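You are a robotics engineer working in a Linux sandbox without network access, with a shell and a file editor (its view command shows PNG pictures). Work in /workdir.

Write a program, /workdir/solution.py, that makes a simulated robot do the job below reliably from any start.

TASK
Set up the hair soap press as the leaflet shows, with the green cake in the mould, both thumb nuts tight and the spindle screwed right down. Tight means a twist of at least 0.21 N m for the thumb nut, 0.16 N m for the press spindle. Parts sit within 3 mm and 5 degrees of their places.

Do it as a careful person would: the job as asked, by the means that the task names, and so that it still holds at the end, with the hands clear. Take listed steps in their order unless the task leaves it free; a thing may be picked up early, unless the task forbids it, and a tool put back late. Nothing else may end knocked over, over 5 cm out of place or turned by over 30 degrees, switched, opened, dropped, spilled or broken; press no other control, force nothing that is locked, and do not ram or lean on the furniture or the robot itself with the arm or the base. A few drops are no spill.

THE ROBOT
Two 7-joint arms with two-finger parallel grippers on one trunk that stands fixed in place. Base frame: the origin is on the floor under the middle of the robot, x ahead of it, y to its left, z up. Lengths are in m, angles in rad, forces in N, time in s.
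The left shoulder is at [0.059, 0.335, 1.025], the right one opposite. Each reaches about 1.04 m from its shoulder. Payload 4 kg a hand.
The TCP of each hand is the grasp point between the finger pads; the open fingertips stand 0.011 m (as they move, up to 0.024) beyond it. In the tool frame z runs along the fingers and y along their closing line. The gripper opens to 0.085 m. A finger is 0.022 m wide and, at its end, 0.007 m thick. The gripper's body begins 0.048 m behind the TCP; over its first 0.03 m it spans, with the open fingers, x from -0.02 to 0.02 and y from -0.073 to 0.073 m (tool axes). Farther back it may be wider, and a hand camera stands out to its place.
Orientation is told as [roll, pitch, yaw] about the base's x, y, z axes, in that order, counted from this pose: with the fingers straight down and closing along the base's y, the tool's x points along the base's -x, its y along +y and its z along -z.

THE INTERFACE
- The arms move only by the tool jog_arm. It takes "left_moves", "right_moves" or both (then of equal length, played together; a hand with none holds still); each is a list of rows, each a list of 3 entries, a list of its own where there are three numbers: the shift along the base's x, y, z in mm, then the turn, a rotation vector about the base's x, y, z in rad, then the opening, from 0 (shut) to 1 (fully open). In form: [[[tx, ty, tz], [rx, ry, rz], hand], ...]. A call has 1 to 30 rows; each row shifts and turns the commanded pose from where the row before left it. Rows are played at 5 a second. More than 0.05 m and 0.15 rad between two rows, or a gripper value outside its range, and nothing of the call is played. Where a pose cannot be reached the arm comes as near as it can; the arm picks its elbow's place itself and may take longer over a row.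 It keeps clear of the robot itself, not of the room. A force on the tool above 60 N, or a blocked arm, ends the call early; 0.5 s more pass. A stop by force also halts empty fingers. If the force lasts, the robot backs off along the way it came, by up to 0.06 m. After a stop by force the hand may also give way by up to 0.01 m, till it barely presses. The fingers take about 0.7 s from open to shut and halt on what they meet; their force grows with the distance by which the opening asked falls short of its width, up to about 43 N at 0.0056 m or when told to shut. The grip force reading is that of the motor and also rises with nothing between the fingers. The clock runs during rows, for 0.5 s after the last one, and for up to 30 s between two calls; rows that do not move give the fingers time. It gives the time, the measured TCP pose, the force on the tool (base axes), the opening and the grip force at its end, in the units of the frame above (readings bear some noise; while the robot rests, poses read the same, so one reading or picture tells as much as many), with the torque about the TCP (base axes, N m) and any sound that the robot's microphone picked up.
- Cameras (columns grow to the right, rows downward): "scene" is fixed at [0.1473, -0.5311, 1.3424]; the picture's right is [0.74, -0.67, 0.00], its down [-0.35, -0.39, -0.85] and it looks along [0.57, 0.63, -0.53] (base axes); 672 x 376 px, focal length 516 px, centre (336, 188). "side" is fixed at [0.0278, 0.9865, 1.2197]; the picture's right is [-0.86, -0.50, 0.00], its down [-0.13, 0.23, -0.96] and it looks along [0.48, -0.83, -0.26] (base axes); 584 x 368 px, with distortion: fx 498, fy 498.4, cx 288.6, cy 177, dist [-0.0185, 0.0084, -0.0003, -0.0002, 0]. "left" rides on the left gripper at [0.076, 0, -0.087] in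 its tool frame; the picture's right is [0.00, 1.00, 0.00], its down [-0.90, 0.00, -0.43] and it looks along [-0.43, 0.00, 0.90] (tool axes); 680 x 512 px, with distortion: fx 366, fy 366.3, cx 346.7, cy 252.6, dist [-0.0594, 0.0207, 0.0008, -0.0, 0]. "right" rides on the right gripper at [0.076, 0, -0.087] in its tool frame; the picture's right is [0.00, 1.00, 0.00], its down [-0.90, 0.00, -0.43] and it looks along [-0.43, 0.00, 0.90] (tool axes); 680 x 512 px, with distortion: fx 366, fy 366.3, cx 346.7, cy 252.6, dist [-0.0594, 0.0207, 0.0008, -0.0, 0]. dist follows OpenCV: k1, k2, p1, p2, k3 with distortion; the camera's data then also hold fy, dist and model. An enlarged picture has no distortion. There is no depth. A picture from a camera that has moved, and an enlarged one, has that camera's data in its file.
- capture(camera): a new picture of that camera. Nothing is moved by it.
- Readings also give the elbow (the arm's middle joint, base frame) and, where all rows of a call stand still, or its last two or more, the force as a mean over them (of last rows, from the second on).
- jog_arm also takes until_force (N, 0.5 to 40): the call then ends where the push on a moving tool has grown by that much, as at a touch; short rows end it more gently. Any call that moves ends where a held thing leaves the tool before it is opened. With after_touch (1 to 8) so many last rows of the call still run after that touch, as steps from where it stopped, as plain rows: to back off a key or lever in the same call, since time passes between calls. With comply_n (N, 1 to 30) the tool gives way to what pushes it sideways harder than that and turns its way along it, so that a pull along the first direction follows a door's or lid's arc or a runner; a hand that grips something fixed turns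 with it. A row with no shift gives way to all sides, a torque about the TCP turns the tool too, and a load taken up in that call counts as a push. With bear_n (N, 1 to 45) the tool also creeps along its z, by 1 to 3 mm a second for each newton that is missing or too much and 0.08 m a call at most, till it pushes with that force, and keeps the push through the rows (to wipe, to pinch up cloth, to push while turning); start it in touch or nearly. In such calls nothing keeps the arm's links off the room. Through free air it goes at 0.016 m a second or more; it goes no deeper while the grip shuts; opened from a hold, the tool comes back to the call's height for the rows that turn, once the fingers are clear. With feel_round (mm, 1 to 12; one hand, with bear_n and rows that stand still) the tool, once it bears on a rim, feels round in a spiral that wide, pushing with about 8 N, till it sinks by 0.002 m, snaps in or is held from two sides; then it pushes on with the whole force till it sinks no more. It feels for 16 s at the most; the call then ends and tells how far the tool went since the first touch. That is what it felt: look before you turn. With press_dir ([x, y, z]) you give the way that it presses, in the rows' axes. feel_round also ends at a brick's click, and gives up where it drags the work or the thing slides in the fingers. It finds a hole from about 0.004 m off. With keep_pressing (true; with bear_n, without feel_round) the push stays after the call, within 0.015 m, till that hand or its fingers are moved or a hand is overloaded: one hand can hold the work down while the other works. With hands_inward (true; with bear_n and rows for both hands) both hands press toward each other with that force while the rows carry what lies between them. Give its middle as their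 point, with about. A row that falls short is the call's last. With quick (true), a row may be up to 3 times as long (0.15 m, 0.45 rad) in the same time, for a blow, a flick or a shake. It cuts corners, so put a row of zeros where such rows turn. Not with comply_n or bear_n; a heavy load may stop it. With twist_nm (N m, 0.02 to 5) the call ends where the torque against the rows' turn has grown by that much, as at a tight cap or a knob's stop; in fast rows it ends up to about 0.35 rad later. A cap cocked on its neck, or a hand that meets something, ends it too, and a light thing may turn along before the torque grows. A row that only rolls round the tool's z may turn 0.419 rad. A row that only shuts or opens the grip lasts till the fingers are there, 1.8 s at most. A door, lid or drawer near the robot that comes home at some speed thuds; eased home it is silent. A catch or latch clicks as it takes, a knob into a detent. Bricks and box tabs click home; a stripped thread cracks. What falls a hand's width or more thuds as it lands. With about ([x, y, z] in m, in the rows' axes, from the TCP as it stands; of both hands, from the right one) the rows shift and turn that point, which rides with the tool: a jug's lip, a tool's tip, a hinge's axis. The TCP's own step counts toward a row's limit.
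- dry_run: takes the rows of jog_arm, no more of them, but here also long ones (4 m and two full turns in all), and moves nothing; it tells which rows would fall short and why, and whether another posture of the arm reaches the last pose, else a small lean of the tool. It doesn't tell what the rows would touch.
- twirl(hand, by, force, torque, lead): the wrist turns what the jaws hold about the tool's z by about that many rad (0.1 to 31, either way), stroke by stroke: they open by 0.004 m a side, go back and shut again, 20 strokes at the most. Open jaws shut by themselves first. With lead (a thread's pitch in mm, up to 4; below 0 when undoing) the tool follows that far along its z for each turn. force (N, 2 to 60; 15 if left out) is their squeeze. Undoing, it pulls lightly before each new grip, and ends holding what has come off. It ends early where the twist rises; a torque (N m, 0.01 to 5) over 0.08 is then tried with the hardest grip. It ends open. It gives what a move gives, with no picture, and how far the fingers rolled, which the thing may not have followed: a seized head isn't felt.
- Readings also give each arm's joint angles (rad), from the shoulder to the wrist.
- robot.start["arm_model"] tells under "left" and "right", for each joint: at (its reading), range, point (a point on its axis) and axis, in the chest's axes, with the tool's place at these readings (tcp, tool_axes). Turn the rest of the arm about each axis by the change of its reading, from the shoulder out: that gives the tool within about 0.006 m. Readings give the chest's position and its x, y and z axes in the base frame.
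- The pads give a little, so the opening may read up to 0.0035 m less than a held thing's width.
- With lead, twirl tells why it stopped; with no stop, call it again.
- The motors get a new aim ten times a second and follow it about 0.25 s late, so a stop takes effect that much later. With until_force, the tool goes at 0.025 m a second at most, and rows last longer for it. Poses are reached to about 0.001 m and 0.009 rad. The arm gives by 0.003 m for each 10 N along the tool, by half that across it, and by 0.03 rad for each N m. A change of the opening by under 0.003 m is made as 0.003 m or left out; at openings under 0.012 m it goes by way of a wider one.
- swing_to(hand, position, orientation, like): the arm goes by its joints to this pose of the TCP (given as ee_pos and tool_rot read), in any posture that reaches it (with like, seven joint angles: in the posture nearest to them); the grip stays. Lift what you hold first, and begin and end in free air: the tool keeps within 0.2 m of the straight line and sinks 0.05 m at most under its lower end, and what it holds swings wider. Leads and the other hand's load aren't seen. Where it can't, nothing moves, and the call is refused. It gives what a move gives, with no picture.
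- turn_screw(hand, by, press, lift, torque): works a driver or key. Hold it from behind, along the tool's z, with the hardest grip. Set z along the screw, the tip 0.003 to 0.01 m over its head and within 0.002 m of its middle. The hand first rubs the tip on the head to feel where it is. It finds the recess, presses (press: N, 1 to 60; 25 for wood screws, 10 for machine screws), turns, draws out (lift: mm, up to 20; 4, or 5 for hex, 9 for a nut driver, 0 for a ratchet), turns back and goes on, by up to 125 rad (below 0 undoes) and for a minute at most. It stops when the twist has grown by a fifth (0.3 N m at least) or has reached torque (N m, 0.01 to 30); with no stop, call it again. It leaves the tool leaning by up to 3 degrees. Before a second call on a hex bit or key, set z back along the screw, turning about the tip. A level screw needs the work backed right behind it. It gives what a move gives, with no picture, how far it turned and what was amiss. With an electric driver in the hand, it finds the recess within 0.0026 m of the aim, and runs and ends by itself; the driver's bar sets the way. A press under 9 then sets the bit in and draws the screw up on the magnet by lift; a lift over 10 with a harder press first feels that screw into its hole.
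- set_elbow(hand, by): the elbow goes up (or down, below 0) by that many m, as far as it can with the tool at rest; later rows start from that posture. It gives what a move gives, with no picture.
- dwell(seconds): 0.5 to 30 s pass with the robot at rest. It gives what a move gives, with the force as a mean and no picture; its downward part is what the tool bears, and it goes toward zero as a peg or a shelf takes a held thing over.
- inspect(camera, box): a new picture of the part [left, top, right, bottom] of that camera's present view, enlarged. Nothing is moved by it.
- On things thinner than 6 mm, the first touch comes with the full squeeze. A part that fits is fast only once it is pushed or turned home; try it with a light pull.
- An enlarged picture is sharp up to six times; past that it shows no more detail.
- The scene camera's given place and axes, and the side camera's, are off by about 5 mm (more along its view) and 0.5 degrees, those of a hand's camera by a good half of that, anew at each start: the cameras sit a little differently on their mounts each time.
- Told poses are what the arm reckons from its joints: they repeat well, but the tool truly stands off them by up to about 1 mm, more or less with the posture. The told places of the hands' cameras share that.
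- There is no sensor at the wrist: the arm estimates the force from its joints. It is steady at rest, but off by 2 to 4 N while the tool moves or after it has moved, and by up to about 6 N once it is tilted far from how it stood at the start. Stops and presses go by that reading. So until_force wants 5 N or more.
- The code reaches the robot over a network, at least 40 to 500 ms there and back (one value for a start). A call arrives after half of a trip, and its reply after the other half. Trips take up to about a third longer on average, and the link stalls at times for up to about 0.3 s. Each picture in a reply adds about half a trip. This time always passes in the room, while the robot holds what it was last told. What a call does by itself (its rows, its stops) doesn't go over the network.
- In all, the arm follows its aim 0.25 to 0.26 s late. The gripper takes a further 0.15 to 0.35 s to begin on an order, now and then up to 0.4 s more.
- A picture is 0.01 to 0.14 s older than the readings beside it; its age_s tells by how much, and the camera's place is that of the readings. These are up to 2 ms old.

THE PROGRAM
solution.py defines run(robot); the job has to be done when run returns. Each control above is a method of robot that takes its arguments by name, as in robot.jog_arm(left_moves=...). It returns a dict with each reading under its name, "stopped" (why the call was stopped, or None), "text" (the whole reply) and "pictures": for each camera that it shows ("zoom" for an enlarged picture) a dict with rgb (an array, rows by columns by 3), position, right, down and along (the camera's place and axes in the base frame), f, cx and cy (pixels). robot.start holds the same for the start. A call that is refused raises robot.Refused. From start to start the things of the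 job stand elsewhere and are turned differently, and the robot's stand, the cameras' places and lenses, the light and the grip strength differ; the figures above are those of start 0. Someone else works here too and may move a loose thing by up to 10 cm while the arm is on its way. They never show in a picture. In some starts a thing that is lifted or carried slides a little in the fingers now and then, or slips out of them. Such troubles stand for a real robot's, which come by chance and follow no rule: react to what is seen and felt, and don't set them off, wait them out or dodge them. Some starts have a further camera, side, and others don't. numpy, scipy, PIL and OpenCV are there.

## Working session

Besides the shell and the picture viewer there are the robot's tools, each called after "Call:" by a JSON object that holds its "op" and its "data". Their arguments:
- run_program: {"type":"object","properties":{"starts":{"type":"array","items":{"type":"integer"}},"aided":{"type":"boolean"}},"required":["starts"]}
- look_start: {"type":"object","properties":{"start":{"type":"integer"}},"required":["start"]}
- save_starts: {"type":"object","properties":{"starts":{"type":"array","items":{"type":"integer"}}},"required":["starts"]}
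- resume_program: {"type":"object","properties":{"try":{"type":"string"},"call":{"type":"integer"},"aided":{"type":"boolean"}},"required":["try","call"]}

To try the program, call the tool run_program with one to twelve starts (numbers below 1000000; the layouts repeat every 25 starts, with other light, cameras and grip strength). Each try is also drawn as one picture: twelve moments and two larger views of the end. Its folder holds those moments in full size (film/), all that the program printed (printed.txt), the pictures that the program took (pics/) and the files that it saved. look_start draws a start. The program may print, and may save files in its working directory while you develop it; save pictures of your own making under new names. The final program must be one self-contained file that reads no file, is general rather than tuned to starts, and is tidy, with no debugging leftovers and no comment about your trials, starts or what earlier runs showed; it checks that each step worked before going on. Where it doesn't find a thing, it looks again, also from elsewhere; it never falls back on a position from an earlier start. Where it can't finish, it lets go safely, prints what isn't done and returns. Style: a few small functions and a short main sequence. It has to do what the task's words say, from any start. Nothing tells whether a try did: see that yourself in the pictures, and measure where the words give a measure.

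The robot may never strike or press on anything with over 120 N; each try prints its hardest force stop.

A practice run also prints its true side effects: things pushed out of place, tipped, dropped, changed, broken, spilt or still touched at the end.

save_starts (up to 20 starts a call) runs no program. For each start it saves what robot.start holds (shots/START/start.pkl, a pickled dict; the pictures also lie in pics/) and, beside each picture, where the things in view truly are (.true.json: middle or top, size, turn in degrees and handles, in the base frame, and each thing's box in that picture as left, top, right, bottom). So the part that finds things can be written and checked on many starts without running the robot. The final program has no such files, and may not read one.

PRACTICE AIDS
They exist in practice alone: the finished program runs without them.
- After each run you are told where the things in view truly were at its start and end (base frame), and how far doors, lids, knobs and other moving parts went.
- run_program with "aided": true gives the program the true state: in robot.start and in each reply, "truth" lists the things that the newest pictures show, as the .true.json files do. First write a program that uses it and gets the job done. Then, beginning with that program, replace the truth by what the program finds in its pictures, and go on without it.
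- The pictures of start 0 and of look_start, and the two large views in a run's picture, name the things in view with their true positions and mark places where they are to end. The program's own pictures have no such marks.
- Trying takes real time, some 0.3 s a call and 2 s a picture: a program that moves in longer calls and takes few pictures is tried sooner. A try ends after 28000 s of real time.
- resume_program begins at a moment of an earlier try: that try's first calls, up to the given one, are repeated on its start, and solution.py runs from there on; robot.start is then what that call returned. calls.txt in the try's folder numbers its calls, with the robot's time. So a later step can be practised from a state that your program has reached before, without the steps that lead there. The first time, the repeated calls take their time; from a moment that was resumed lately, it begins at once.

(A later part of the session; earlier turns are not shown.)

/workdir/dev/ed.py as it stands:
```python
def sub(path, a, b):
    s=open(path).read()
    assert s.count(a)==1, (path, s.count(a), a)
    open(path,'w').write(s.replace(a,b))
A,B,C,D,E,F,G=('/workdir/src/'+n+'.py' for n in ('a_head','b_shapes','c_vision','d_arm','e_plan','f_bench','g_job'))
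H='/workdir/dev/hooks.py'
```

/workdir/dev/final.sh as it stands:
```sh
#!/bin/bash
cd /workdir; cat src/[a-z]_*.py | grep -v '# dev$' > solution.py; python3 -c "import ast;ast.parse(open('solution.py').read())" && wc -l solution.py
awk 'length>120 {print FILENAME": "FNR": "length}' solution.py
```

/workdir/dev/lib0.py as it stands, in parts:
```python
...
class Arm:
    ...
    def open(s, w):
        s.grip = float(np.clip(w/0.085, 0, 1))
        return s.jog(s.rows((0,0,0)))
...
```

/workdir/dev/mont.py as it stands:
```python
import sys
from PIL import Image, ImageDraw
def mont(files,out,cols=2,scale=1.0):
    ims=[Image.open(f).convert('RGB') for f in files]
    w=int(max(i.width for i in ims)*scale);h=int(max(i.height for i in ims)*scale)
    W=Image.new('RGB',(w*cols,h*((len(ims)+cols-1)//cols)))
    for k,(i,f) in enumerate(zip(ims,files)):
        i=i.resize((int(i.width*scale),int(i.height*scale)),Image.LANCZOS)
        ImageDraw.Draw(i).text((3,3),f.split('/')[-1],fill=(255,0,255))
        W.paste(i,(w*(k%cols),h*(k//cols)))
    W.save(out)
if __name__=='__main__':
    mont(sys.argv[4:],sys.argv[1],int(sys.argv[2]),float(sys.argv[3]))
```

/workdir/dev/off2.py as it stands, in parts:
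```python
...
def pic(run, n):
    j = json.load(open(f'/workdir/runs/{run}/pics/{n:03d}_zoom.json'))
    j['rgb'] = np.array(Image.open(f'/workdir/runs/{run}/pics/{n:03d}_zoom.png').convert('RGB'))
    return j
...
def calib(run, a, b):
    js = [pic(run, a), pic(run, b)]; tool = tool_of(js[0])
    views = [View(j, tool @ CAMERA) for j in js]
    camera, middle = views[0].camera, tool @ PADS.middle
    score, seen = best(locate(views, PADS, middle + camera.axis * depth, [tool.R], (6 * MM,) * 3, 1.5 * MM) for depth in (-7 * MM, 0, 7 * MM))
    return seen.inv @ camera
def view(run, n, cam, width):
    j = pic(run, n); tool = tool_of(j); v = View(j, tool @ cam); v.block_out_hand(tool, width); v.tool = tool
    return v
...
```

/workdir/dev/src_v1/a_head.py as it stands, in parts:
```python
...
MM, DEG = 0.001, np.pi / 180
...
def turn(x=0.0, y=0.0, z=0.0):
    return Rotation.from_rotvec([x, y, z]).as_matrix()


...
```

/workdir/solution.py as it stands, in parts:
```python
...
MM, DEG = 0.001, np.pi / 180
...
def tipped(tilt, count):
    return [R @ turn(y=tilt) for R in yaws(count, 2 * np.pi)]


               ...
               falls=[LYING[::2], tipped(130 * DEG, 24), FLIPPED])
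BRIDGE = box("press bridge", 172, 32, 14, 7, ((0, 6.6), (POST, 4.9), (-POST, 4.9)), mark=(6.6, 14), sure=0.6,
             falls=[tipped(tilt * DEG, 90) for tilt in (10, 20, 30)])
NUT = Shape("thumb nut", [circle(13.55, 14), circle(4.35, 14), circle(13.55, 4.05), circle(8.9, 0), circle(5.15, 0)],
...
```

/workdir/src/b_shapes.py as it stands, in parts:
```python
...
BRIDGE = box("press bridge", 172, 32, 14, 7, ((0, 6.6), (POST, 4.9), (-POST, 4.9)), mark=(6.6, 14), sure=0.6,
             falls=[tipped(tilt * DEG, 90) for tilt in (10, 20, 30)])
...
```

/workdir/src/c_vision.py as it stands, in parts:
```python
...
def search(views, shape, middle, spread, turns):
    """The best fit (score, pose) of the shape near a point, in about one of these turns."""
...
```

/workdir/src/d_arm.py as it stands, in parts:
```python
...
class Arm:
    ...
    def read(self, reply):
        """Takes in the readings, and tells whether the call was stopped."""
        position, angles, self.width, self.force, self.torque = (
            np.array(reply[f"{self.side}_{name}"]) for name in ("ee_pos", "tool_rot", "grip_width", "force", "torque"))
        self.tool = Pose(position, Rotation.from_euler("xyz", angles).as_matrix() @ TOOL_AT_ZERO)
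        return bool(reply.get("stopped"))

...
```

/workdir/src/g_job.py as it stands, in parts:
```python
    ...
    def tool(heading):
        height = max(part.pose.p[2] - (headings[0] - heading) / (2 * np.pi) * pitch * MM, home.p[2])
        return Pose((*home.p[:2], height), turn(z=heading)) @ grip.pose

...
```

View /tmp/m.png

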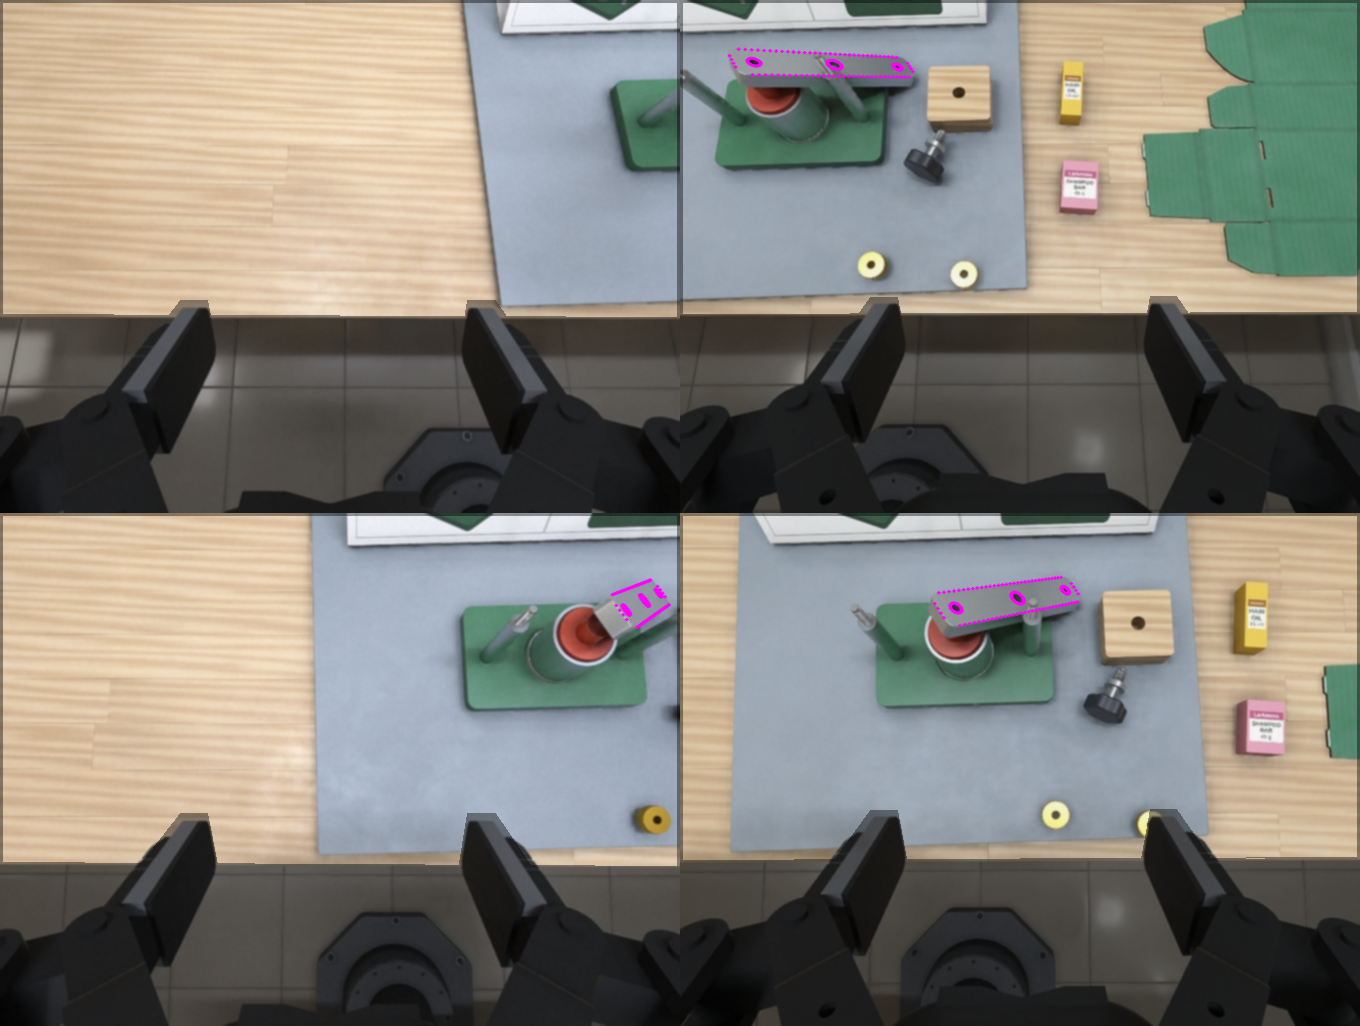

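```bash
cd /workdir; for f in runs/0[2-5]*/printed.txt; do awk -v f=${f:5:12} '/^plan /{p=$2" "$3" grip "$8" lean "$10} /^width/{w=NR; g=$NF} /left the tool/{print f, p, "g", g, "lines after grip", NR-w, substr($0,4,45)}' $f; done; echo; grep -l "left the tool" runs/*/printed.txt | wc -l; for f in runs/0[3-5]*/printed.txt; do awk -v f=${f:5:12} '/^plan /{p=$2" "$3} /^load load/{split($0,a,/[\[\]]/); n=split(a[2],b," "); s=sqrt(b[1]^2+b[2]^2+b[3]^2); if (s>2.5) print f,p,a[2],"|",a[4]}' $f; done
```

```text
032_start4/p flower die grip 1 lean 12 g 42.9 lines after grip 1 [stop 36] stopped in row 3 (left hand): the h
032_start4/p thumb nut grip 1 lean 12 g 43.0 lines after grip 1 [stop 341] stopped in row 5 (left hand): the 
032_start4/p press spindle grip 17 lean 90 g 42.6 lines after grip 1 [stop 501] stopped in row 5 (right hand): the
035_start4/p press spindle grip 5 lean 90 g 43.3 lines after grip 1 [stop 38] stopped in row 5 (right hand): the 
037_start6/p flower die grip 1 lean 12 g 21.7 lines after grip 2 [stop 78] stopped in row 6 (left hand): the h
037_start6/p flower die grip 3 lean 36 g 21.6 lines after grip 5 [stop 127] stopped in row 8 (right hand): the
040_start31/ soap cake grip 1 lean 12 g 22.8 lines after grip 1 [stop 92] stopped in row 5 (left hand): the h
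040_start31/ press piston grip 2 lean 24 g 23.0 lines after grip 1 [stop 152] stopped in row 5 (left hand): the 
040_start31/ press piston grip 1 lean 12 g 22.7 lines after grip 2 [stop 191] stopped in row 11 (left hand): the
040_start4/p flower die grip 1 lean 12 g 42.8 lines after grip 1 [stop 58] stopped in row 5 (left hand): the h
040_start4/p soap cake grip 1 lean 12 g 42.7 lines after grip 1 [stop 97] stopped in row 5 (left hand): the h
040_start4/p thumb nut grip 1 lean 12 g 42.6 lines after grip 2 [stop 344] stopped in row 5 (left hand): the 
040_start4/p thumb nut grip 2 lean 24 g 43.1 lines after grip 13 [stop 458] stopped in row 2 (left hand): the 
040_start4/p thumb nut grip 2 lean 24 g 43.1 lines after grip 38 [stop 533] stopped in row 2 (left hand): the 
040_start4/p thumb nut grip 2 lean 24 g 43.1 lines after grip 47 [stop 558] stopped in row 2 (right hand): the
049_start35/ thumb nut grip 1 lean 12 g 30.5 lines after grip 1 [stop 200] stopped in row 5 (right hand): the
049_start35/ thumb nut grip 2 lean 24 g 30.7 lines after grip 2 [stop 239] stopped in row 5 (right hand): the
049_start35/ thumb nut grip 16 lean 120 g 31.0 lines after grip 1 [stop 278] stopped in row 9 (right hand): the

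6
030_start0/p press bridge -1.5   0.01  2.22 | 0.15 0.3  0.11
032_start4/p press bridge -1.46 -0.13  4.82 | 0.11 0.08 0.02
032_start5/p press spindle  2.66 -1.34 -1.07 | -0.78 -0.9  -2.9 
038_start6/p mould ring -2.16 -0.47  3.75 | 1.44 0.51 0.64
038_start6/p mould ring -2.57  0.22  2.6  | -0.65 -1.9  -0.33
040_start29/ press spindle -1.18  0.06  2.54 | -0.   -0.21  0.  
040_start31/ mould ring -3.69  0.03  6.6  | -0.1  -0.18 -0.04
040_start31/ press spindle -0.92  0.02  3.84 | -0.24 -0.06 -0.11
040_start6/p thumb nut -0.91 -0.05  3.17 | 0.11 0.03 0.02
040_start6/p press spindle -0.04  0.04  2.69 | -0.24  0.11 -0.11
044_start4/p soap cake -1.28  0.02  6.35 |  0.16 -0.32  0.03
044_start54/ press piston -1.11 -0.35  3.02 | 1.47 1.28 0.31
044_start56/ soap cake  2.03 -0.2  -2.54 | -0.02 -3.78 -0.01
044_start56/ thumb nut  1.58  0.09 -2.61 | -0.41  1.31 -0.09
049_start4/p press bridge -2.09 -0.19  5.29 |  0.11 -0.2   0.02
049_start4/p press spindle  1.65  0.49 -2.17 | -0.02 -0.4  -0.07
049_start5/p press spindle 0.13 0.07 3.05 |  0.   -0.07  0.27
049_start56/ press spindle 3.71 0.07 4.99 | -0.1  -0.18 -0.04
```

```bash
cd /workdir/dev; cat > /tmp/e.py <<'EOF'
from ed import *
sub(B, """, sure=0.6,
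             falls=[tipped(tilt * DEG, 90) for tilt in (10, 20, 30)])""", """, sure=0.6)""")
EOF
PYTHONPATH=. python3 /tmp/e.py; cd ..; dev/final.sh; diff solution.py dev/final_v1.py; cp solution.py dev/final_v2.py
```

```text
1200 solution.py
269c269
< BRIDGE = box("press bridge", 172, 32, 14, 7, ((0, 6.6), (POST, 4.9), (-POST, 4.9)), mark=(6.6, 14), sure=0.6)
---
> BRIDGE = box("press bridge", 172, 32, 14, 7, ((0, 6.6), (POST, 4.9), (-POST, 4.9)), mark=(6.6, 14))
954c954
<     if score * (0.4 + 0.6 * tinted([view], part.shape, pose)[0]) < part.shape.sure - 0.1:
---
>     if score * (0.4 + 0.6 * tinted([view], part.shape, pose)[0]) < 0.55 * part.shape.sure:
1015c1015
<     if score < 0.45:
---
>     if score < 0.35:
```

Call:
{"op": "run_program", "data": {"starts": [19,20,21,22,23,24]}}

```text
start 19: the program ran to its end; ended at 1826 s after 809 calls; force stops 0; side effects: none; picture: runs/053_start19/film.png
truly, at the start (base frame, m): press base middle [0.726, -0.092, 0.808], turned -89.0 degrees; flower die middle [0.575, 0.164, 0.761], turned 111.0 degrees; mould ring middle [0.742, 0.132, 0.776], turned 17.0 degrees; soap cake middle [0.636, 0.068, 0.765], turned -142.0 degrees; press piston middle [0.859, 0.178, 0.766], turned -133.0 degrees; press bridge middle [0.544, -0.094, 0.761], turned -88.0 degrees; thumb nut middle [0.629, -0.161, 0.761], turned 121.0 degrees; thumb nut middle [0.547, -0.259, 0.761], turned 100.0 degrees; press spindle middle [0.72, -0.325, 0.775], turned -2.0 degrees; shampoo bar middle [0.638, -0.39, 0.755], turned -94.0 degrees; parts stand middle [0.75, -0.271, 0.766], turned -89.0 degrees; hair oil carton middle [0.758, -0.385, 0.756], turned -94.0 degrees; work board middle [0.791, -0.09, 0.749],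 turned -89.0 degrees
truly, at the end (base frame, m): press base middle [0.726, -0.091, 0.808], turned -89.0 degrees; flower die middle [0.726, -0.092, 0.772], turned 131.0 degrees; mould ring middle [0.726, -0.092, 0.793], turned -13.0 degrees; soap cake middle [0.726, -0.091, 0.792], turned -160.0 degrees; press piston middle [0.726, -0.092, 0.819], turned -144.0 degrees; press bridge middle [0.726, -0.091, 0.846], turned -89.0 degrees; thumb nut middle [0.725, -0.021, 0.86], turned 97.0 degrees; thumb nut middle [0.727, -0.161, 0.86], turned 74.0 degrees; press spindle middle [0.726, -0.091, 0.862], turned 141.0 degrees; green mailer left front ear middle [0.572, -0.58, 0.746], turned to -0.0 degrees (shut 90.0, open 0.0); green mailer left inner wall middle [0.658, -0.501, 0.746], turned to 0.0 degrees (shut 90.0, open 0.0); green mailer left wall top middle [0.658, -0.535, 0.746], turned to 0.0 degrees (shut 90.0, open 0.0); shampoo bar middle [0.638, -0.39, 0.755], turned -94.0 degrees; green mailer left outer wall middle [0.658, -0.57, 0.746], turned to -0.0 degrees (shut 90.0, open 0.0); green mailer front wall middle [0.571, -0.7, 0.746], turned to 0.0 degrees (shut 90.0, open 0.0); green mailer left back ear middle [0.745, -0.58, 0.746], turned to 0.0 degrees (shut 90.0, open 0.0)
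truly, parts that move: green mailer left inner wall turns from 90 (shut) to 0 (open) degrees: 0 at the start, 0 to 0 on the way, 0 at the end; green mailer left front ear turns from 90 (shut) to 0 (open) degrees: -0 at the start, -0 to -0 on the way, -0 at the end; green mailer left wall top turns from 90 (shut) to 0 (open) degrees: 0 at the start, 0 to 0 on the way, 0 at the end; green mailer left outer wall turns from 90 (shut) to 0 (open) degrees: -0 at the start, -0 to -0 on the way, -0 at the end; green mailer front wall turns from 90 (shut) to 0 (open) degrees: 0 at the start, 0 to 0 on the way, 0 at the end; green mailer left back ear turns from 90 (shut) to 0 (open) degrees: 0 at the start, 0 to 0 on the way, 0 at the end
Trouble: the flower die has been moved.
Trouble: the flower die is not on the press.

start 20: the program ran to its end; ended at 1599 s after 671 calls; force stops 0; side effects: none; picture: runs/053_start20/film.png
truly, at the start (base frame, m): press base middle [0.715, 0.107, 0.808], turned -35.0 degrees; flower die middle [0.529, 0.312, 0.763], turned 119.0 degrees; mould ring middle [0.713, 0.285, 0.776], turned -92.0 degrees; soap cake middle [0.649, 0.362, 0.765], turned 93.0 degrees; press piston middle [0.743, 0.391, 0.767], turned 136.0 degrees; press bridge middle [0.579, 0.134, 0.761], turned -92.0 degrees; thumb nut middle [0.563, -0.003, 0.761], turned 9.0 degrees; thumb nut middle [0.647, -0.082, 0.761], turned -12.0 degrees; press spindle middle [0.77, -0.154, 0.765], turned -70.0 degrees; shampoo bar middle [0.638, -0.19, 0.755], turned -94.0 degrees; work board middle [0.769, 0.128, 0.749], turned -92.0 degrees; parts stand middle [0.719, -0.05, 0.766], turned -92.0 degrees; green mailer left inner wall middle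 [0.658, -0.301, 0.746], turned to 0.0 degrees (shut 90.0, open 0.0)
truly, at the end (base frame, m): press base middle [0.715, 0.107, 0.808], turned -36.0 degrees; flower die middle [0.715, 0.107, 0.772], turned 96.0 degrees; mould ring middle [0.716, 0.107, 0.793], turned -107.0 degrees; soap cake middle [0.715, 0.107, 0.792], turned 74.0 degrees; press piston middle [0.715, 0.106, 0.819], turned 103.0 degrees; press bridge middle [0.715, 0.108, 0.846], turned -36.0 degrees; thumb nut middle [0.658, 0.148, 0.86], turned -7.0 degrees; thumb nut middle [0.772, 0.066, 0.86], turned -31.0 degrees; press spindle middle [0.715, 0.108, 0.862], turned -34.0 degrees; green mailer front wall middle [0.57, -0.5, 0.746], turned to 0.0 degrees (shut 90.0, open 0.0); green mailer left front ear middle [0.571, -0.38, 0.746], turned to -0.0 degrees (shut 90.0, open 0.0); green mailer right front ear middle [0.571, -0.62, 0.746], turned to -0.0 degrees (shut 90.0, open 0.0); green mailer middle [0.658, -0.5, 0.746], turned -90.0 degrees; green mailer left outer wall middle [0.658, -0.37, 0.746], turned to -0.0 degrees (shut 90.0, open 0.0); green mailer right outer wall middle [0.658, -0.63, 0.746], turned to -0.0 degrees (shut 90.0, open 0.0); green mailer left wall top middle [0.658, -0.335, 0.746], turned to 0.0 degrees (shut 90.0, open 0.0)
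truly, parts that move: green mailer left inner wall turns from 90 (shut) to 0 (open) degrees: 0 at the start, 0 to 0 on the way, 0 at the end; green mailer left front ear turns from 90 (shut) to 0 (open) degrees: -0 at the start, -0 to -0 on the way, -0 at the end; green mailer left wall top turns from 90 (shut) to 0 (open) degrees: 0 at the start, 0 to 0 on the way, 0 at the end; green mailer left outer wall turns from 90 (shut) to 0 (open) degrees: -0 at the start, -0 to -0 on the way, -0 at the end; green mailer front wall turns from 90 (shut) to 0 (open) degrees: 0 at the start, 0 to 0 on the way, 0 at the end; green mailer right front ear turns from 90 (shut) to 0 (open) degrees: -0 at the start, -0 to -0 on the way, -0 at the end; green mailer right outer wall turns from 90 (shut) to 0 (open) degrees: -0 at the start, -0 to -0 on the way, -0 at the end; green mailer left back ear turns from 90 (shut) to 0 (open) degrees: 0 at the start, 0 to 0 on the way, 0 at the end

start 21: the program ran to its end; ended at 2266 s after 785 calls; force stops 0; side effects: none; picture: runs/053_start21/film.png
truly, at the start (base frame, m): press base middle [0.713, 0.08, 0.808], turned -90.0 degrees; flower die middle [0.677, 0.34, 0.761], turned -173.0 degrees; mould ring middle [0.718, 0.235, 0.776], turned -90.0 degrees; soap cake middle [0.594, 0.329, 0.765], turned -131.0 degrees; press piston middle [0.554, 0.245, 0.77], turned -53.0 degrees; press bridge middle [0.595, 0.09, 0.761], turned 73.0 degrees; thumb nut middle [0.518, -0.087, 0.761], turned -177.0 degrees; thumb nut middle [0.592, -0.134, 0.761], turned -13.0 degrees; press spindle middle [0.672, -0.193, 0.76], turned -131.0 degrees; shampoo bar middle [0.638, -0.24, 0.755], turned -94.0 degrees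; parts stand middle [0.733, -0.1, 0.766], turned -90.0 degrees; green mailer left inner wall middle [0.658, -0.351, 0.746], turned to 0.0 degrees (shut 90.0, open 0.0); hair oil carton middle [0.758, -0.235, 0.756], turned -94.0 degrees; green mailer left wall top middle [0.658, -0.385, 0.746], turned to 0.0 degrees (shut 90.0, open 0.0); green mailer left front ear middle [0.571, -0.43, 0.746], turned to -0.0 degrees (shut 90.0, open 0.0); green mailer left outer wall middle [0.658, -0.42, 0.746], turned to -0.0 degrees (shut 90.0, open 0.0)
truly, at the end (base frame, m): press base middle [0.714, 0.08, 0.808], turned -91.0 degrees; flower die middle [0.713, 0.081, 0.772], turned 148.0 degrees; mould ring middle [0.713, 0.08, 0.793], turned -123.0 degrees; soap cake middle [0.714, 0.079, 0.792], turned -153.0 degrees; press piston middle [0.713, 0.08, 0.819], turned -59.0 degrees; press bridge middle [0.713, 0.081, 0.846], turned 89.0 degrees; thumb nut middle [0.714, 0.15, 0.86], turned -179.0 degrees; thumb nut middle [0.713, 0.01, 0.86], turned -26.0 degrees; press spindle middle [0.713, 0.081, 0.862], turned -11.0 degrees; green mailer front wall middle [0.57, -0.55, 0.746], turned to 0.0 degrees (shut 90.0, open 0.0); green mailer left front ear middle [0.571, -0.43, 0.746], turned to -0.0 degrees (shut 90.0, open 0.0); green mailer middle [0.658, -0.55, 0.746], turned -90.0 degrees; green mailer left outer wall middle [0.658, -0.42, 0.746], turned to -0.0 degrees (shut 90.0, open 0.0); green mailer right front ear middle [0.571, -0.67, 0.746], turned to -0.0 degrees (shut 90.0, open 0.0); green mailer left wall top middle [0.658, -0.385, 0.746], turned to 0.0 degrees (shut 90.0, open 0.0); green mailer left inner wall middle [0.658, -0.351, 0.746], turned to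 0.0 degrees (shut 90.0, open 0.0)
truly, parts that move: green mailer left inner wall turns from 90 (shut) to 0 (open) degrees: 0 at the start, 0 to 0 on the way, 0 at the end; green mailer left wall top turns from 90 (shut) to 0 (open) degrees: 0 at the start, 0 to 0 on the way, 0 at the end; green mailer left front ear turns from 90 (shut) to 0 (open) degrees: -0 at the start, -0 to -0 on the way, -0 at the end; green mailer left outer wall turns from 90 (shut) to 0 (open) degrees: -0 at the start, -0 to -0 on the way, -0 at the end; green mailer front wall turns from 90 (shut) to 0 (open) degrees: 0 at the start, 0 to 0 on the way, 0 at the end; green mailer back wall turns from 90 (shut) to 0 (open) degrees: -0 at the start, -0 to -0 on the way, -0 at the end; green mailer left back ear turns from 90 (shut) to 0 (open) degrees: 0 at the start, 0 to 0 on the way, 0 at the end; green mailer right front ear turns from 90 (shut) to 0 (open) degrees: -0 at the start, -0 to -0 on the way, -0 at the end
Trouble: the press bridge has been moved.
Trouble: the press bridge is not on the press.

start 22: the program ran to its end; ended at 1578 s after 677 calls; force stops 0; side effects: none; picture: runs/053_start22/film.png
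truly, at the start (base frame, m): press base middle [0.717, 0.079, 0.808], turned -85.0 degrees; flower die middle [0.566, 0.243, 0.763], turned 21.0 degrees; mould ring middle [0.71, 0.234, 0.776], turned -85.0 degrees; soap cake middle [0.639, 0.338, 0.761], turned -57.0 degrees; press piston middle [0.768, 0.344, 0.768], turned -148.0 degrees; press bridge middle [0.593, 0.069, 0.761], turned -85.0 degrees; thumb nut middle [0.661, -0.047, 0.761], turned 86.0 degrees; thumb nut middle [0.612, -0.128, 0.761], turned -3.0 degrees; press spindle middle [0.83, -0.078, 0.775], turned 24.0 degrees; shampoo bar middle [0.638, -0.24, 0.755], turned -94.0 degrees; parts stand middle [0.752, -0.099, 0.766], turned -85.0 degrees; hair oil carton middle [0.758, -0.235, 0.756], turned -94.0 degrees; green mailer left inner wall middle [0.658, -0.351, 0.746], turned to 0.0 degrees (shut 90.0, open 0.0); green mailer left wall top middle [0.658, -0.385, 0.746], turned to 0.0 degrees (shut 90.0, open 0.0); green mailer left front ear middle [0.571, -0.43, 0.746], turned to -0.0 degrees (shut 90.0, open 0.0); work board middle [0.782, 0.084, 0.749], turned -85.0 degrees
truly, at the end (base frame, m): press base middle [0.718, 0.079, 0.808], turned -86.0 degrees; flower die middle [0.718, 0.079, 0.772], turned -8.0 degrees; mould ring middle [0.718, 0.079, 0.793], turned -98.0 degrees; soap cake middle [0.718, 0.08, 0.792], turned -88.0 degrees; press piston middle [0.719, 0.079, 0.819], turned -174.0 degrees; press bridge middle [0.718, 0.08, 0.846], turned -85.0 degrees; thumb nut middle [0.712, 0.149, 0.86], turned 14.0 degrees; thumb nut middle [0.723, 0.01, 0.86], turned -19.0 degrees; press spindle middle [0.718, 0.08, 0.862], turned -76.0 degrees; green mailer front wall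 middle [0.57, -0.55, 0.746], turned to 0.0 degrees (shut 90.0, open 0.0); green mailer left front ear middle [0.571, -0.43, 0.746], turned to -0.0 degrees (shut 90.0, open 0.0); green mailer middle [0.658, -0.55, 0.746], turned -90.0 degrees; green mailer left outer wall middle [0.658, -0.42, 0.746], turned to -0.0 degrees (shut 90.0, open 0.0); green mailer right front ear middle [0.571, -0.67, 0.746], turned to -0.0 degrees (shut 90.0, open 0.0); green mailer left wall top middle [0.658, -0.385, 0.746], turned to 0.0 degrees (shut 90.0, open 0.0); green mailer left inner wall middle [0.658, -0.351, 0.746], turned to 0.0 degrees (shut 90.0, open 0.0)
truly, parts that move: green mailer left inner wall turns from 90 (shut) to 0 (open) degrees: 0 at the start, 0 to 0 on the way, 0 at the end; green mailer left wall top turns from 90 (shut) to 0 (open) degrees: 0 at the start, 0 to 0 on the way, 0 at the end; green mailer left front ear turns from 90 (shut) to 0 (open) degrees: -0 at the start, -0 to -0 on the way, -0 at the end; green mailer left outer wall turns from 90 (shut) to 0 (open) degrees: -0 at the start, -0 to -0 on the way, -0 at the end; green mailer front wall turns from 90 (shut) to 0 (open) degrees: 0 at the start, 0 to 0 on the way, 0 at the end; green mailer right front ear turns from 90 (shut) to 0 (open) degrees: -0 at the start, -0 to -0 on the way, -0 at the end

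start 23: the program ran to its end; ended at 1983 s after 779 calls; force stops 0; side effects: none; picture: runs/053_start23/film.png
truly, at the start (base frame, m): press base middle [0.717, 0.084, 0.808], turned -91.0 degrees; flower die middle [0.599, 0.236, 0.763], turned -91.0 degrees; mould ring middle [0.724, 0.239, 0.776], turned -91.0 degrees; soap cake middle [0.597, 0.315, 0.765], turned -74.0 degrees; press piston middle [0.803, 0.261, 0.77], turned 69.0 degrees; press bridge middle [0.592, 0.086, 0.761], turned -91.0 degrees; thumb nut middle [0.581, -0.068, 0.761], turned -2.0 degrees; thumb nut middle [0.564, -0.173, 0.756], turned 74.0 degrees; press spindle middle [0.753, -0.206, 0.76], turned -127.0 degrees; shampoo bar middle [0.638, -0.24, 0.755], turned -94.0 degrees; parts stand middle [0.734, -0.097, 0.766], turned -91.0 degrees; green mailer left inner wall middle [0.658, -0.351, 0.746], turned to 0.0 degrees (shut 90.0, open 0.0); green mailer left front ear middle [0.571, -0.43, 0.746], turned to -0.0 degrees (shut 90.0, open 0.0)
truly, at the end (base frame, m): press base middle [0.717, 0.084, 0.808], turned -91.0 degrees; flower die middle [0.718, 0.084, 0.772], turned -127.0 degrees; mould ring middle [0.717, 0.084, 0.793], turned -117.0 degrees; soap cake middle [0.716, 0.083, 0.792], turned -104.0 degrees; press piston middle [0.717, 0.084, 0.819], turned 66.0 degrees; press bridge middle [0.718, 0.084, 0.846], turned -92.0 degrees; thumb nut middle [0.719, 0.154, 0.86], turned -4.0 degrees; thumb nut middle [0.715, 0.014, 0.86], turned 13.0 degrees; press spindle middle [0.718, 0.084, 0.862], turned -31.0 degrees; green mailer front wall middle [0.57, -0.55, 0.746], turned to 0.0 degrees (shut 90.0, open 0.0); green mailer left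 front ear middle [0.571, -0.43, 0.746], turned to -0.0 degrees (shut 90.0, open 0.0); green mailer middle [0.658, -0.55, 0.746], turned -90.0 degrees; green mailer left outer wall middle [0.658, -0.42, 0.746], turned to -0.0 degrees (shut 90.0, open 0.0); green mailer right front ear middle [0.571, -0.67, 0.746], turned to -0.0 degrees (shut 90.0, open 0.0); green mailer left wall top middle [0.658, -0.385, 0.746], turned to 0.0 degrees (shut 90.0, open 0.0); green mailer left inner wall middle [0.658, -0.351, 0.746], turned to 0.0 degrees (shut 90.0, open 0.0)
truly, parts that move: green mailer left inner wall turns from 90 (shut) to 0 (open) degrees: 0 at the start, 0 to 0 on the way, 0 at the end; green mailer left front ear turns from 90 (shut) to 0 (open) degrees: -0 at the start, -0 to -0 on the way, -0 at the end; green mailer left wall top turns from 90 (shut) to 0 (open) degrees: 0 at the start, 0 to 0 on the way, 0 at the end; green mailer left outer wall turns from 90 (shut) to 0 (open) degrees: -0 at the start, -0 to -0 on the way, -0 at the end; green mailer front wall turns from 90 (shut) to 0 (open) degrees: 0 at the start, 0 to 0 on the way, 0 at the end; green mailer right front ear turns from 90 (shut) to 0 (open) degrees: -0 at the start, -0 to -0 on the way, -0 at the end; green mailer left back ear turns from 90 (shut) to 0 (open) degrees: 0 at the start, 0 to 0 on the way, 0 at the end
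Trouble: the left arm was stopped on its way.
Trouble: the press piston is not on the press.
Trouble: the thumb nut is not where it was.
Trouble: the thumb nut is not on the press.
Trouble: the thumb nut is not where it was.
Trouble: the thumb nut is not on the press.

start 24: the program ran to its end; ended at 2263 s after 872 calls; force stops 0; side effects: none; picture: runs/053_start24/film.png
truly, at the start (base frame, m): press base middle [0.713, 0.03, 0.808], turned -90.0 degrees; flower die middle [0.531, 0.221, 0.763], turned 176.0 degrees; mould ring middle [0.669, 0.187, 0.776], turned -59.0 degrees; soap cake middle [0.612, 0.295, 0.761], turned -103.0 degrees; press piston middle [0.746, 0.271, 0.77], turned -158.0 degrees; press bridge middle [0.587, 0.063, 0.761], turned 82.0 degrees; thumb nut middle [0.648, -0.122, 0.761], turned 2.0 degrees; thumb nut middle [0.529, -0.147, 0.761], turned 23.0 degrees; press spindle middle [0.675, -0.219, 0.766], turned 94.0 degrees; shampoo bar middle [0.638, -0.29, 0.755], turned -94.0 degrees; parts stand middle [0.733, -0.15, 0.766], turned -90.0 degrees; green mailer left inner wall middle [0.658, -0.401, 0.746], turned to 0.0 degrees (shut 90.0, open 0.0); hair oil carton middle [0.758, -0.285, 0.756], turned -94.0 degrees; green mailer left wall top middle [0.658, -0.435, 0.746], turned to 0.0 degrees (shut 90.0, open 0.0); green mailer left front ear middle [0.572, -0.48, 0.746], turned to -0.0 degrees (shut 90.0, open 0.0); green mailer left outer wall middle [0.658, -0.47, 0.746], turned to -0.0 degrees (shut 90.0, open 0.0)
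truly, at the end (base frame, m): press base middle [0.713, 0.031, 0.808], turned -90.0 degrees; flower die middle [0.713, 0.031, 0.772], turned 150.0 degrees; mould ring middle [0.713, 0.03, 0.793], turned -88.0 degrees; soap cake middle [0.712, 0.029, 0.792], turned -70.0 degrees; press piston middle [0.713, 0.03, 0.819], turned 179.0 degrees; press bridge middle [0.713, 0.03, 0.846], turned 89.0 degrees; thumb nut middle [0.713, 0.101, 0.86], turned 4.0 degrees; thumb nut middle [0.712, -0.039, 0.86], turned -13.0 degrees; press spindle middle [0.713, 0.03, 0.862], turned -163.0 degrees; green mailer left front ear middle [0.572, -0.48, 0.746], turned to -0.0 degrees (shut 90.0, open 0.0); green mailer front wall middle [0.57, -0.6, 0.746], turned to 0.0 degrees (shut 90.0, open 0.0); green mailer left outer wall middle [0.658, -0.47, 0.746], turned to -0.0 degrees (shut 90.0, open 0.0); green mailer left wall top middle [0.658, -0.435, 0.746], turned to 0.0 degrees (shut 90.0, open 0.0); green mailer left inner wall middle [0.658, -0.401, 0.746], turned to 0.0 degrees (shut 90.0, open 0.0); green mailer middle [0.658, -0.6, 0.746], turned -90.0 degrees; green mailer left back ear middle [0.745, -0.48, 0.746], turned to 0.0 degrees (shut 90.0, open 0.0)
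truly, parts that move: green mailer left inner wall turns from 90 (shut) to 0 (open) degrees: 0 at the start, 0 to 0 on the way, 0 at the end; green mailer left wall top turns from 90 (shut) to 0 (open) degrees: 0 at the start, 0 to 0 on the way, 0 at the end; green mailer left front ear turns from 90 (shut) to 0 (open) degrees: -0 at the start, -0 to -0 on the way, -0 at the end; green mailer left outer wall turns from 90 (shut) to 0 (open) degrees: -0 at the start, -0 to -0 on the way, -0 at the end; green mailer front wall turns from 90 (shut) to 0 (open) degrees: 0 at the start, 0 to 0 on the way, 0 at the end; green mailer left back ear turns from 90 (shut) to 0 (open) degrees: 0 at the start, 0 to 0 on the way, 0 at the end; green mailer right front ear turns from 90 (shut) to 0 (open) degrees: -0 at the start, -0 to -0 on the way, -0 at the end
Trouble: the left arm was stopped on its way.
Trouble: the soap cake is not on the press.
Trouble: no grip reaches both the press bridge and its place.
Trouble: the press bridge is not on the press.
Trouble: no grip reaches both the press bridge and its place.
Trouble: the press bridge is not on the press.
Trouble: the right arm was stopped on its way.
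Trouble: the thumb nut is not on the press.
Trouble: the press spindle has been moved.
Trouble: the press spindle is not on the press.
Trouble: the press spindle is not where it was.
Trouble: the press spindle is not on the press.
```

```bash
cd /workdir; cd runs/053_start24/pics; ls *zoom.png | tr '\n' ' ' | sed 's/_zoom.png//g'; echo; awk '{print $1,$2,$4}' ../calls.txt | awk '$3!="jog_arm"{printf "%s:%s ", $1, substr($3,1,1)}'
```

```text
004 005 009 010 013 016 020 024 029 032 035 037 041 048 049 058 060 062 065 069 075 077 078 087 089 092 094 098 108 110 117 121 124 127 132 134 137 139 142 148 149 157 159 161 163 167 172 173 181 183 185 188 192 194 199 201 204 208 211 214 219 221 225 227 232 234 237 240 244 247 252 254 258 260 263 265 268 273 274 282 284 286 288 291 300 302 308 311 315 318 323 325 329 331 333 336 339 344 345 352 354 356 359 533 535 539 541 544 546 549 554 556 557 564 566 568 570 730 732 734 736 739 744 746 752 756 759 762 766 768 772 774 777 780 783 786 791 793 795 797 800 805 812 814 818 820 930 932 
2:s 3:i 4:i 6:s 7:i 8:i 10:s 11:i 13:s 14:i 16:s 17:i 19:s 20:i 22:s 24:i 26:i 28:i 30:i 33:i 38:i 39:i 46:i 48:i 50:i 52:i 55:i 60:i 62:i 63:i 70:i 72:i 74:i 76:i 79:i 88:i 90:i 95:s 96:i 98:s 99:i 101:s 102:i 104:s 105:i 107:s 109:i 111:i 113:i 115:i 118:i 123:i 124:i 131:i 133:i 135:i 137:i 140:i 145:i 146:i 153:i 155:i 157:i 159:i 161:s 163:i 165:i 167:s 169:i 171:i 173:s 174:i 176:s 177:i 179:s 180:i 182:s 183:i 185:s 187:i 189:i 191:s 193:i 195:i 197:s 199:i 201:i 203:s 204:i 206:s 207:i 209:s 210:i 212:s 213:i 215:s 217:i 219:i 221:s 223:i 225:i 227:i 229:i 232:i 237:i 238:i 245:i 247:i 249:i 251:i 254:i 262:i 264:i 269:s 270:i 272:s 273:i 275:s 276:i 278:s 279:i 281:s 283:i 285:i 287:s 289:i 291:i 293:i 295:i 298:i 303:i 304:i 311:i 313:i 315:i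 317:i 483:i 485:i 487:s 489:i 491:i 493:i 495:i 498:i 503:i 505:i 506:i 513:i 515:i 517:i 519:i 673:i 675:i 677:i 679:i 682:i 687:i 689:i 694:s 695:i 697:s 698:i 700:s 701:i 703:s 704:i 706:s 708:i 710:i 712:s 714:i 716:i 718:s 719:i 721:s 722:i 724:s 725:i 727:s 728:i 730:s 732:i 734:i 736:i 738:i 741:i 746:i 753:i 755:i 757:s 759:i 761:i 868:i 870:i 872:s 
```

View /workdir/runs/053_start24/film.png

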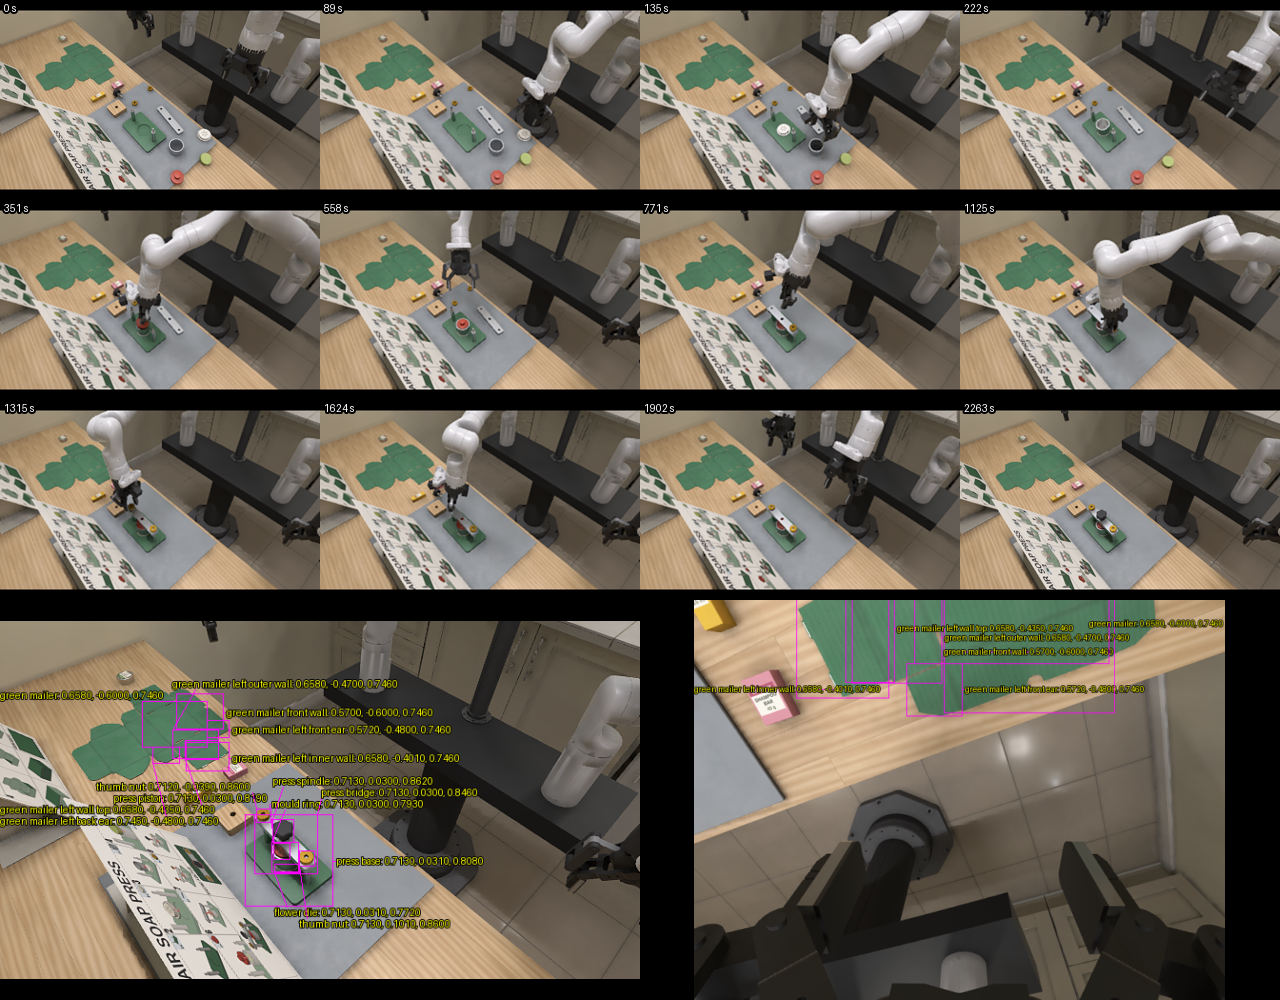

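```bash
cd /workdir; cat > /tmp/a.py <<'EOF'
exec(open('/workdir/dev/off2.py').read())
run='053_start24'
cams=dict(l=calib(run,4,5),r=calib(run,9,10)); print({k:c.p/MM for k,c in cams.items()})
for a,b in ((183,185),(188,192),(194,199),(219,221),(225,227),(232,234),(247,252),(254,258),(260,263)):
    js=[pic(run,n) for n in (a,b)]
    for side,cam in cams.items():
        vs=[view(run,n,cam,.085) for n in (a,b)]
        s,bp=search(vs,BRIDGE,np.array([.587,.063,.761]),(.012,.012,.008),[turn(z=82*DEG)]); print(a,b,side,'%.2f'%s,bp@BRIDGE.middle/MM,'%.1f %.1f'%(bp.yaw/DEG,bp.tilt/DEG), vs[0].tool.p, '%.0f'%(vs[0].tool.yaw/DEG))
EOF
python3 /tmp/a.py; python3 - <<'EOF'
import glob,re,collections,numpy as np
for f in sorted(glob.glob('/workdir/runs/0*/printed.txt')):
    n=f.split('/')[3]
    if int(n[:3])<30: continue
    z=[float(m[1].split()[2]) for l in open(f) for m in [re.match(r'measure (?:press bridge|thumb nut|soap cake|mould ring) \S+ .*?err \[(.*?)\]',l)] if m]
    z=[k for k in z if abs(k)<6]
    if len(z)>4: print(n, 'z err min %.1f med %.1f max %.1f'%(min(z),np.median(z),max(z)))
EOF
```

```text
{'l': array([ 75.1 ,  -1.8 , -84.32]), 'r': array([ 76.25,   1.4 , -87.53])}
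183 185 l 0.68 [586.79  61.45 758.64] 82.2 0.0 [0.68 0.03 0.96] -10
183 185 r 0.58 [583.94  59.01 762.86] 82.2 0.0 [0.68 0.03 0.96] -10
188 192 l 0.71 [585.87  65.13 753.54] 82.0 0.0 [0.59 0.06 0.92] -12
188 192 r 0.68 [587.34  58.16 762.43] 81.9 0.0 [0.59 0.06 0.92] -12
194 199 l 0.93 [586.21  65.95 756.33] 82.1 0.0 [0.57 0.06 0.92] 22
194 199 r 0.89 [588.34  62.68 759.68] 82.0 0.0 [0.57 0.06 0.92] 22
219 221 l 0.92 [586.49  62.13 759.43] 82.1 0.0 [0.54 0.07 0.91] -15
219 221 r 0.91 [585.6   58.62 762.72] 82.0 0.0 [0.54 0.07 0.91] -15
225 227 l 0.88 [585.79  65.62 759.23] 82.1 0.0 [0.53 0.04 0.91] 25
225 227 r 0.93 [588.36  62.87 758.63] 82.0 0.0 [0.53 0.04 0.91] 25
232 234 l 0.89 [586.54  61.38 759.65] 82.0 0.0 [0.63 0.05 0.95] -13
232 234 r 0.85 [584.12  58.02 760.32] 81.8 0.0 [0.63 0.05 0.95] -13
247 252 l 0.83 [586.55  62.74 762.21] 82.1 0.0 [ 0.55 -0.14  1.02] 0
247 252 r 0.44 [588.46  60.77 762.19] 82.0 0.0 [ 0.55 -0.14  1.02] 0
254 258 l 0.71 [585.74  65.02 753.95] 82.0 0.0 [0.59 0.06 0.92] -12
254 258 r 0.68 [587.21  58.01 762.9 ] 81.9 0.0 [0.59 0.06 0.92] -12
260 263 l 0.92 [586.22  65.81 757.3 ] 82.1 0.0 [0.57 0.06 0.92] 22
260 263 r 0.92 [588.39  62.54 759.78] 82.0 0.0 [0.57 0.06 0.92] 22
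030_start0 z err min -1.3 med -0.8 max 1.4
030_start1 z err min -0.7 med 0.1 max 1.7
032_start3 z err min -0.7 med -0.3 max 0.7
032_start4 z err min -0.9 med 0.9 max 2.3
032_start5 z err min -1.2 med -0.3 max -0.1
037_start2 z err min -2.1 med -0.7 max 0.9
037_start7 z err min -1.4 med 0.1 max 1.5
037_start9 z err min -0.7 med -0.1 max 0.6
038_start6 z err min -0.9 med -0.3 max 0.6
039_start10 z err min -0.7 med -0.4 max -0.1
039_start11 z err min -0.6 med -0.3 max 0.4
039_start12 z err min -0.8 med 0.0 max 0.8
039_start2 z err min -1.0 med -0.3 max 0.5
040_start29 z err min -1.0 med -0.6 max 0.3
040_start31 z err min -0.5 med 0.5 max 0.6
040_start4 z err min -3.4 med 0.3 max 1.3
040_start6 z err min -1.0 med -0.8 max 0.1
042_start9 z err min -0.4 med 0.3 max 1.3
043_start12 z err min -2.6 med -0.1 max 0.8
044_start28 z err min -1.0 med -0.8 max 0.4
044_start4 z err min -1.3 med 0.7 max 3.2
044_start54 z err min -1.2 med 0.0 max 0.7
044_start56 z err min -2.2 med -1.0 max -0.2
049_start35 z err min -2.8 med -0.6 max 0.3
049_start4 z err min -0.4 med 0.7 max 1.9
049_start5 z err min -1.1 med -0.8 max 0.3
049_start56 z err min -2.3 med -0.6 max 3.5
```

```bash
cd /workdir/runs/053_start23/pics; ls *zoom.png | tr '\n' ' ' | sed 's/_zoom.png//g'; echo; awk '{print $1,$2,$4}' ../calls.txt | awk '$3!="jog_arm"{printf "%s:%s ", $1, substr($3,1,1)}'; cd ../../053_start24/pics; python3 ../../../dev/mont.py /tmp/m.png 4 0.47 734_zoom.png 736_zoom.png 739_zoom.png 744_zoom.png 756_zoom.png 759_zoom.png 762_zoom.png 766_zoom.png 768_zoom.png 772_zoom.png 791_zoom.png 793_zoom.png 795_zoom.png 797_zoom.png 800_zoom.png 805_zoom.png
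```

```text
004 005 009 010 013 017 021 025 031 033 036 038 042 049 050 059 061 064 066 070 076 078 079 088 091 093 095 099 105 106 114 116 119 121 125 134 136 143 146 149 153 158 160 163 165 168 174 175 182 185 187 189 193 198 199 207 209 211 213 218 221 227 230 234 237 242 244 248 251 253 255 258 264 265 272 274 276 278 439 441 445 447 452 454 457 460 463 466 471 473 475 477 480 485 487 488 495 498 502 504 692 694 698 700 705 707 710 715 722 724 726 728 837 839 
2:s 3:i 4:i 6:s 7:i 8:i 10:s 11:i 13:s 14:i 16:s 17:i 19:s 20:i 22:s 24:i 26:i 28:i 30:i 33:i 38:i 39:i 46:i 48:i 50:i 52:i 55:i 60:i 62:i 63:i 70:i 72:i 74:i 76:i 79:i 84:i 85:i 92:i 94:i 96:i 98:i 101:i 109:i 111:i 116:s 117:i 119:s 120:i 122:s 123:i 125:s 126:i 128:s 130:i 132:i 134:i 136:i 139:i 144:i 145:i 152:i 154:i 156:i 158:i 161:i 166:i 167:i 174:i 176:i 178:i 180:i 185:i 187:i 192:s 193:i 195:s 196:i 198:s 199:i 201:s 202:i 204:s 206:i 208:i 210:s 212:i 214:i 216:i 218:i 221:i 226:i 227:i 234:i 236:i 238:i 240:i 390:i 392:i 394:s 396:i 398:i 400:s 402:i 404:i 406:s 407:i 409:s 410:i 412:s 413:i 415:s 416:i 418:s 420:i 422:i 424:i 426:i 429:i 434:i 436:i 437:i 444:i 446:i 448:s 450:i 452:i 634:i 636:i 638:s 640:i 642:i 644:s 646:i 648:i 651:i 656:i 663:i 665:i 667:i 669:i 775:i 777:i 779:s 
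```

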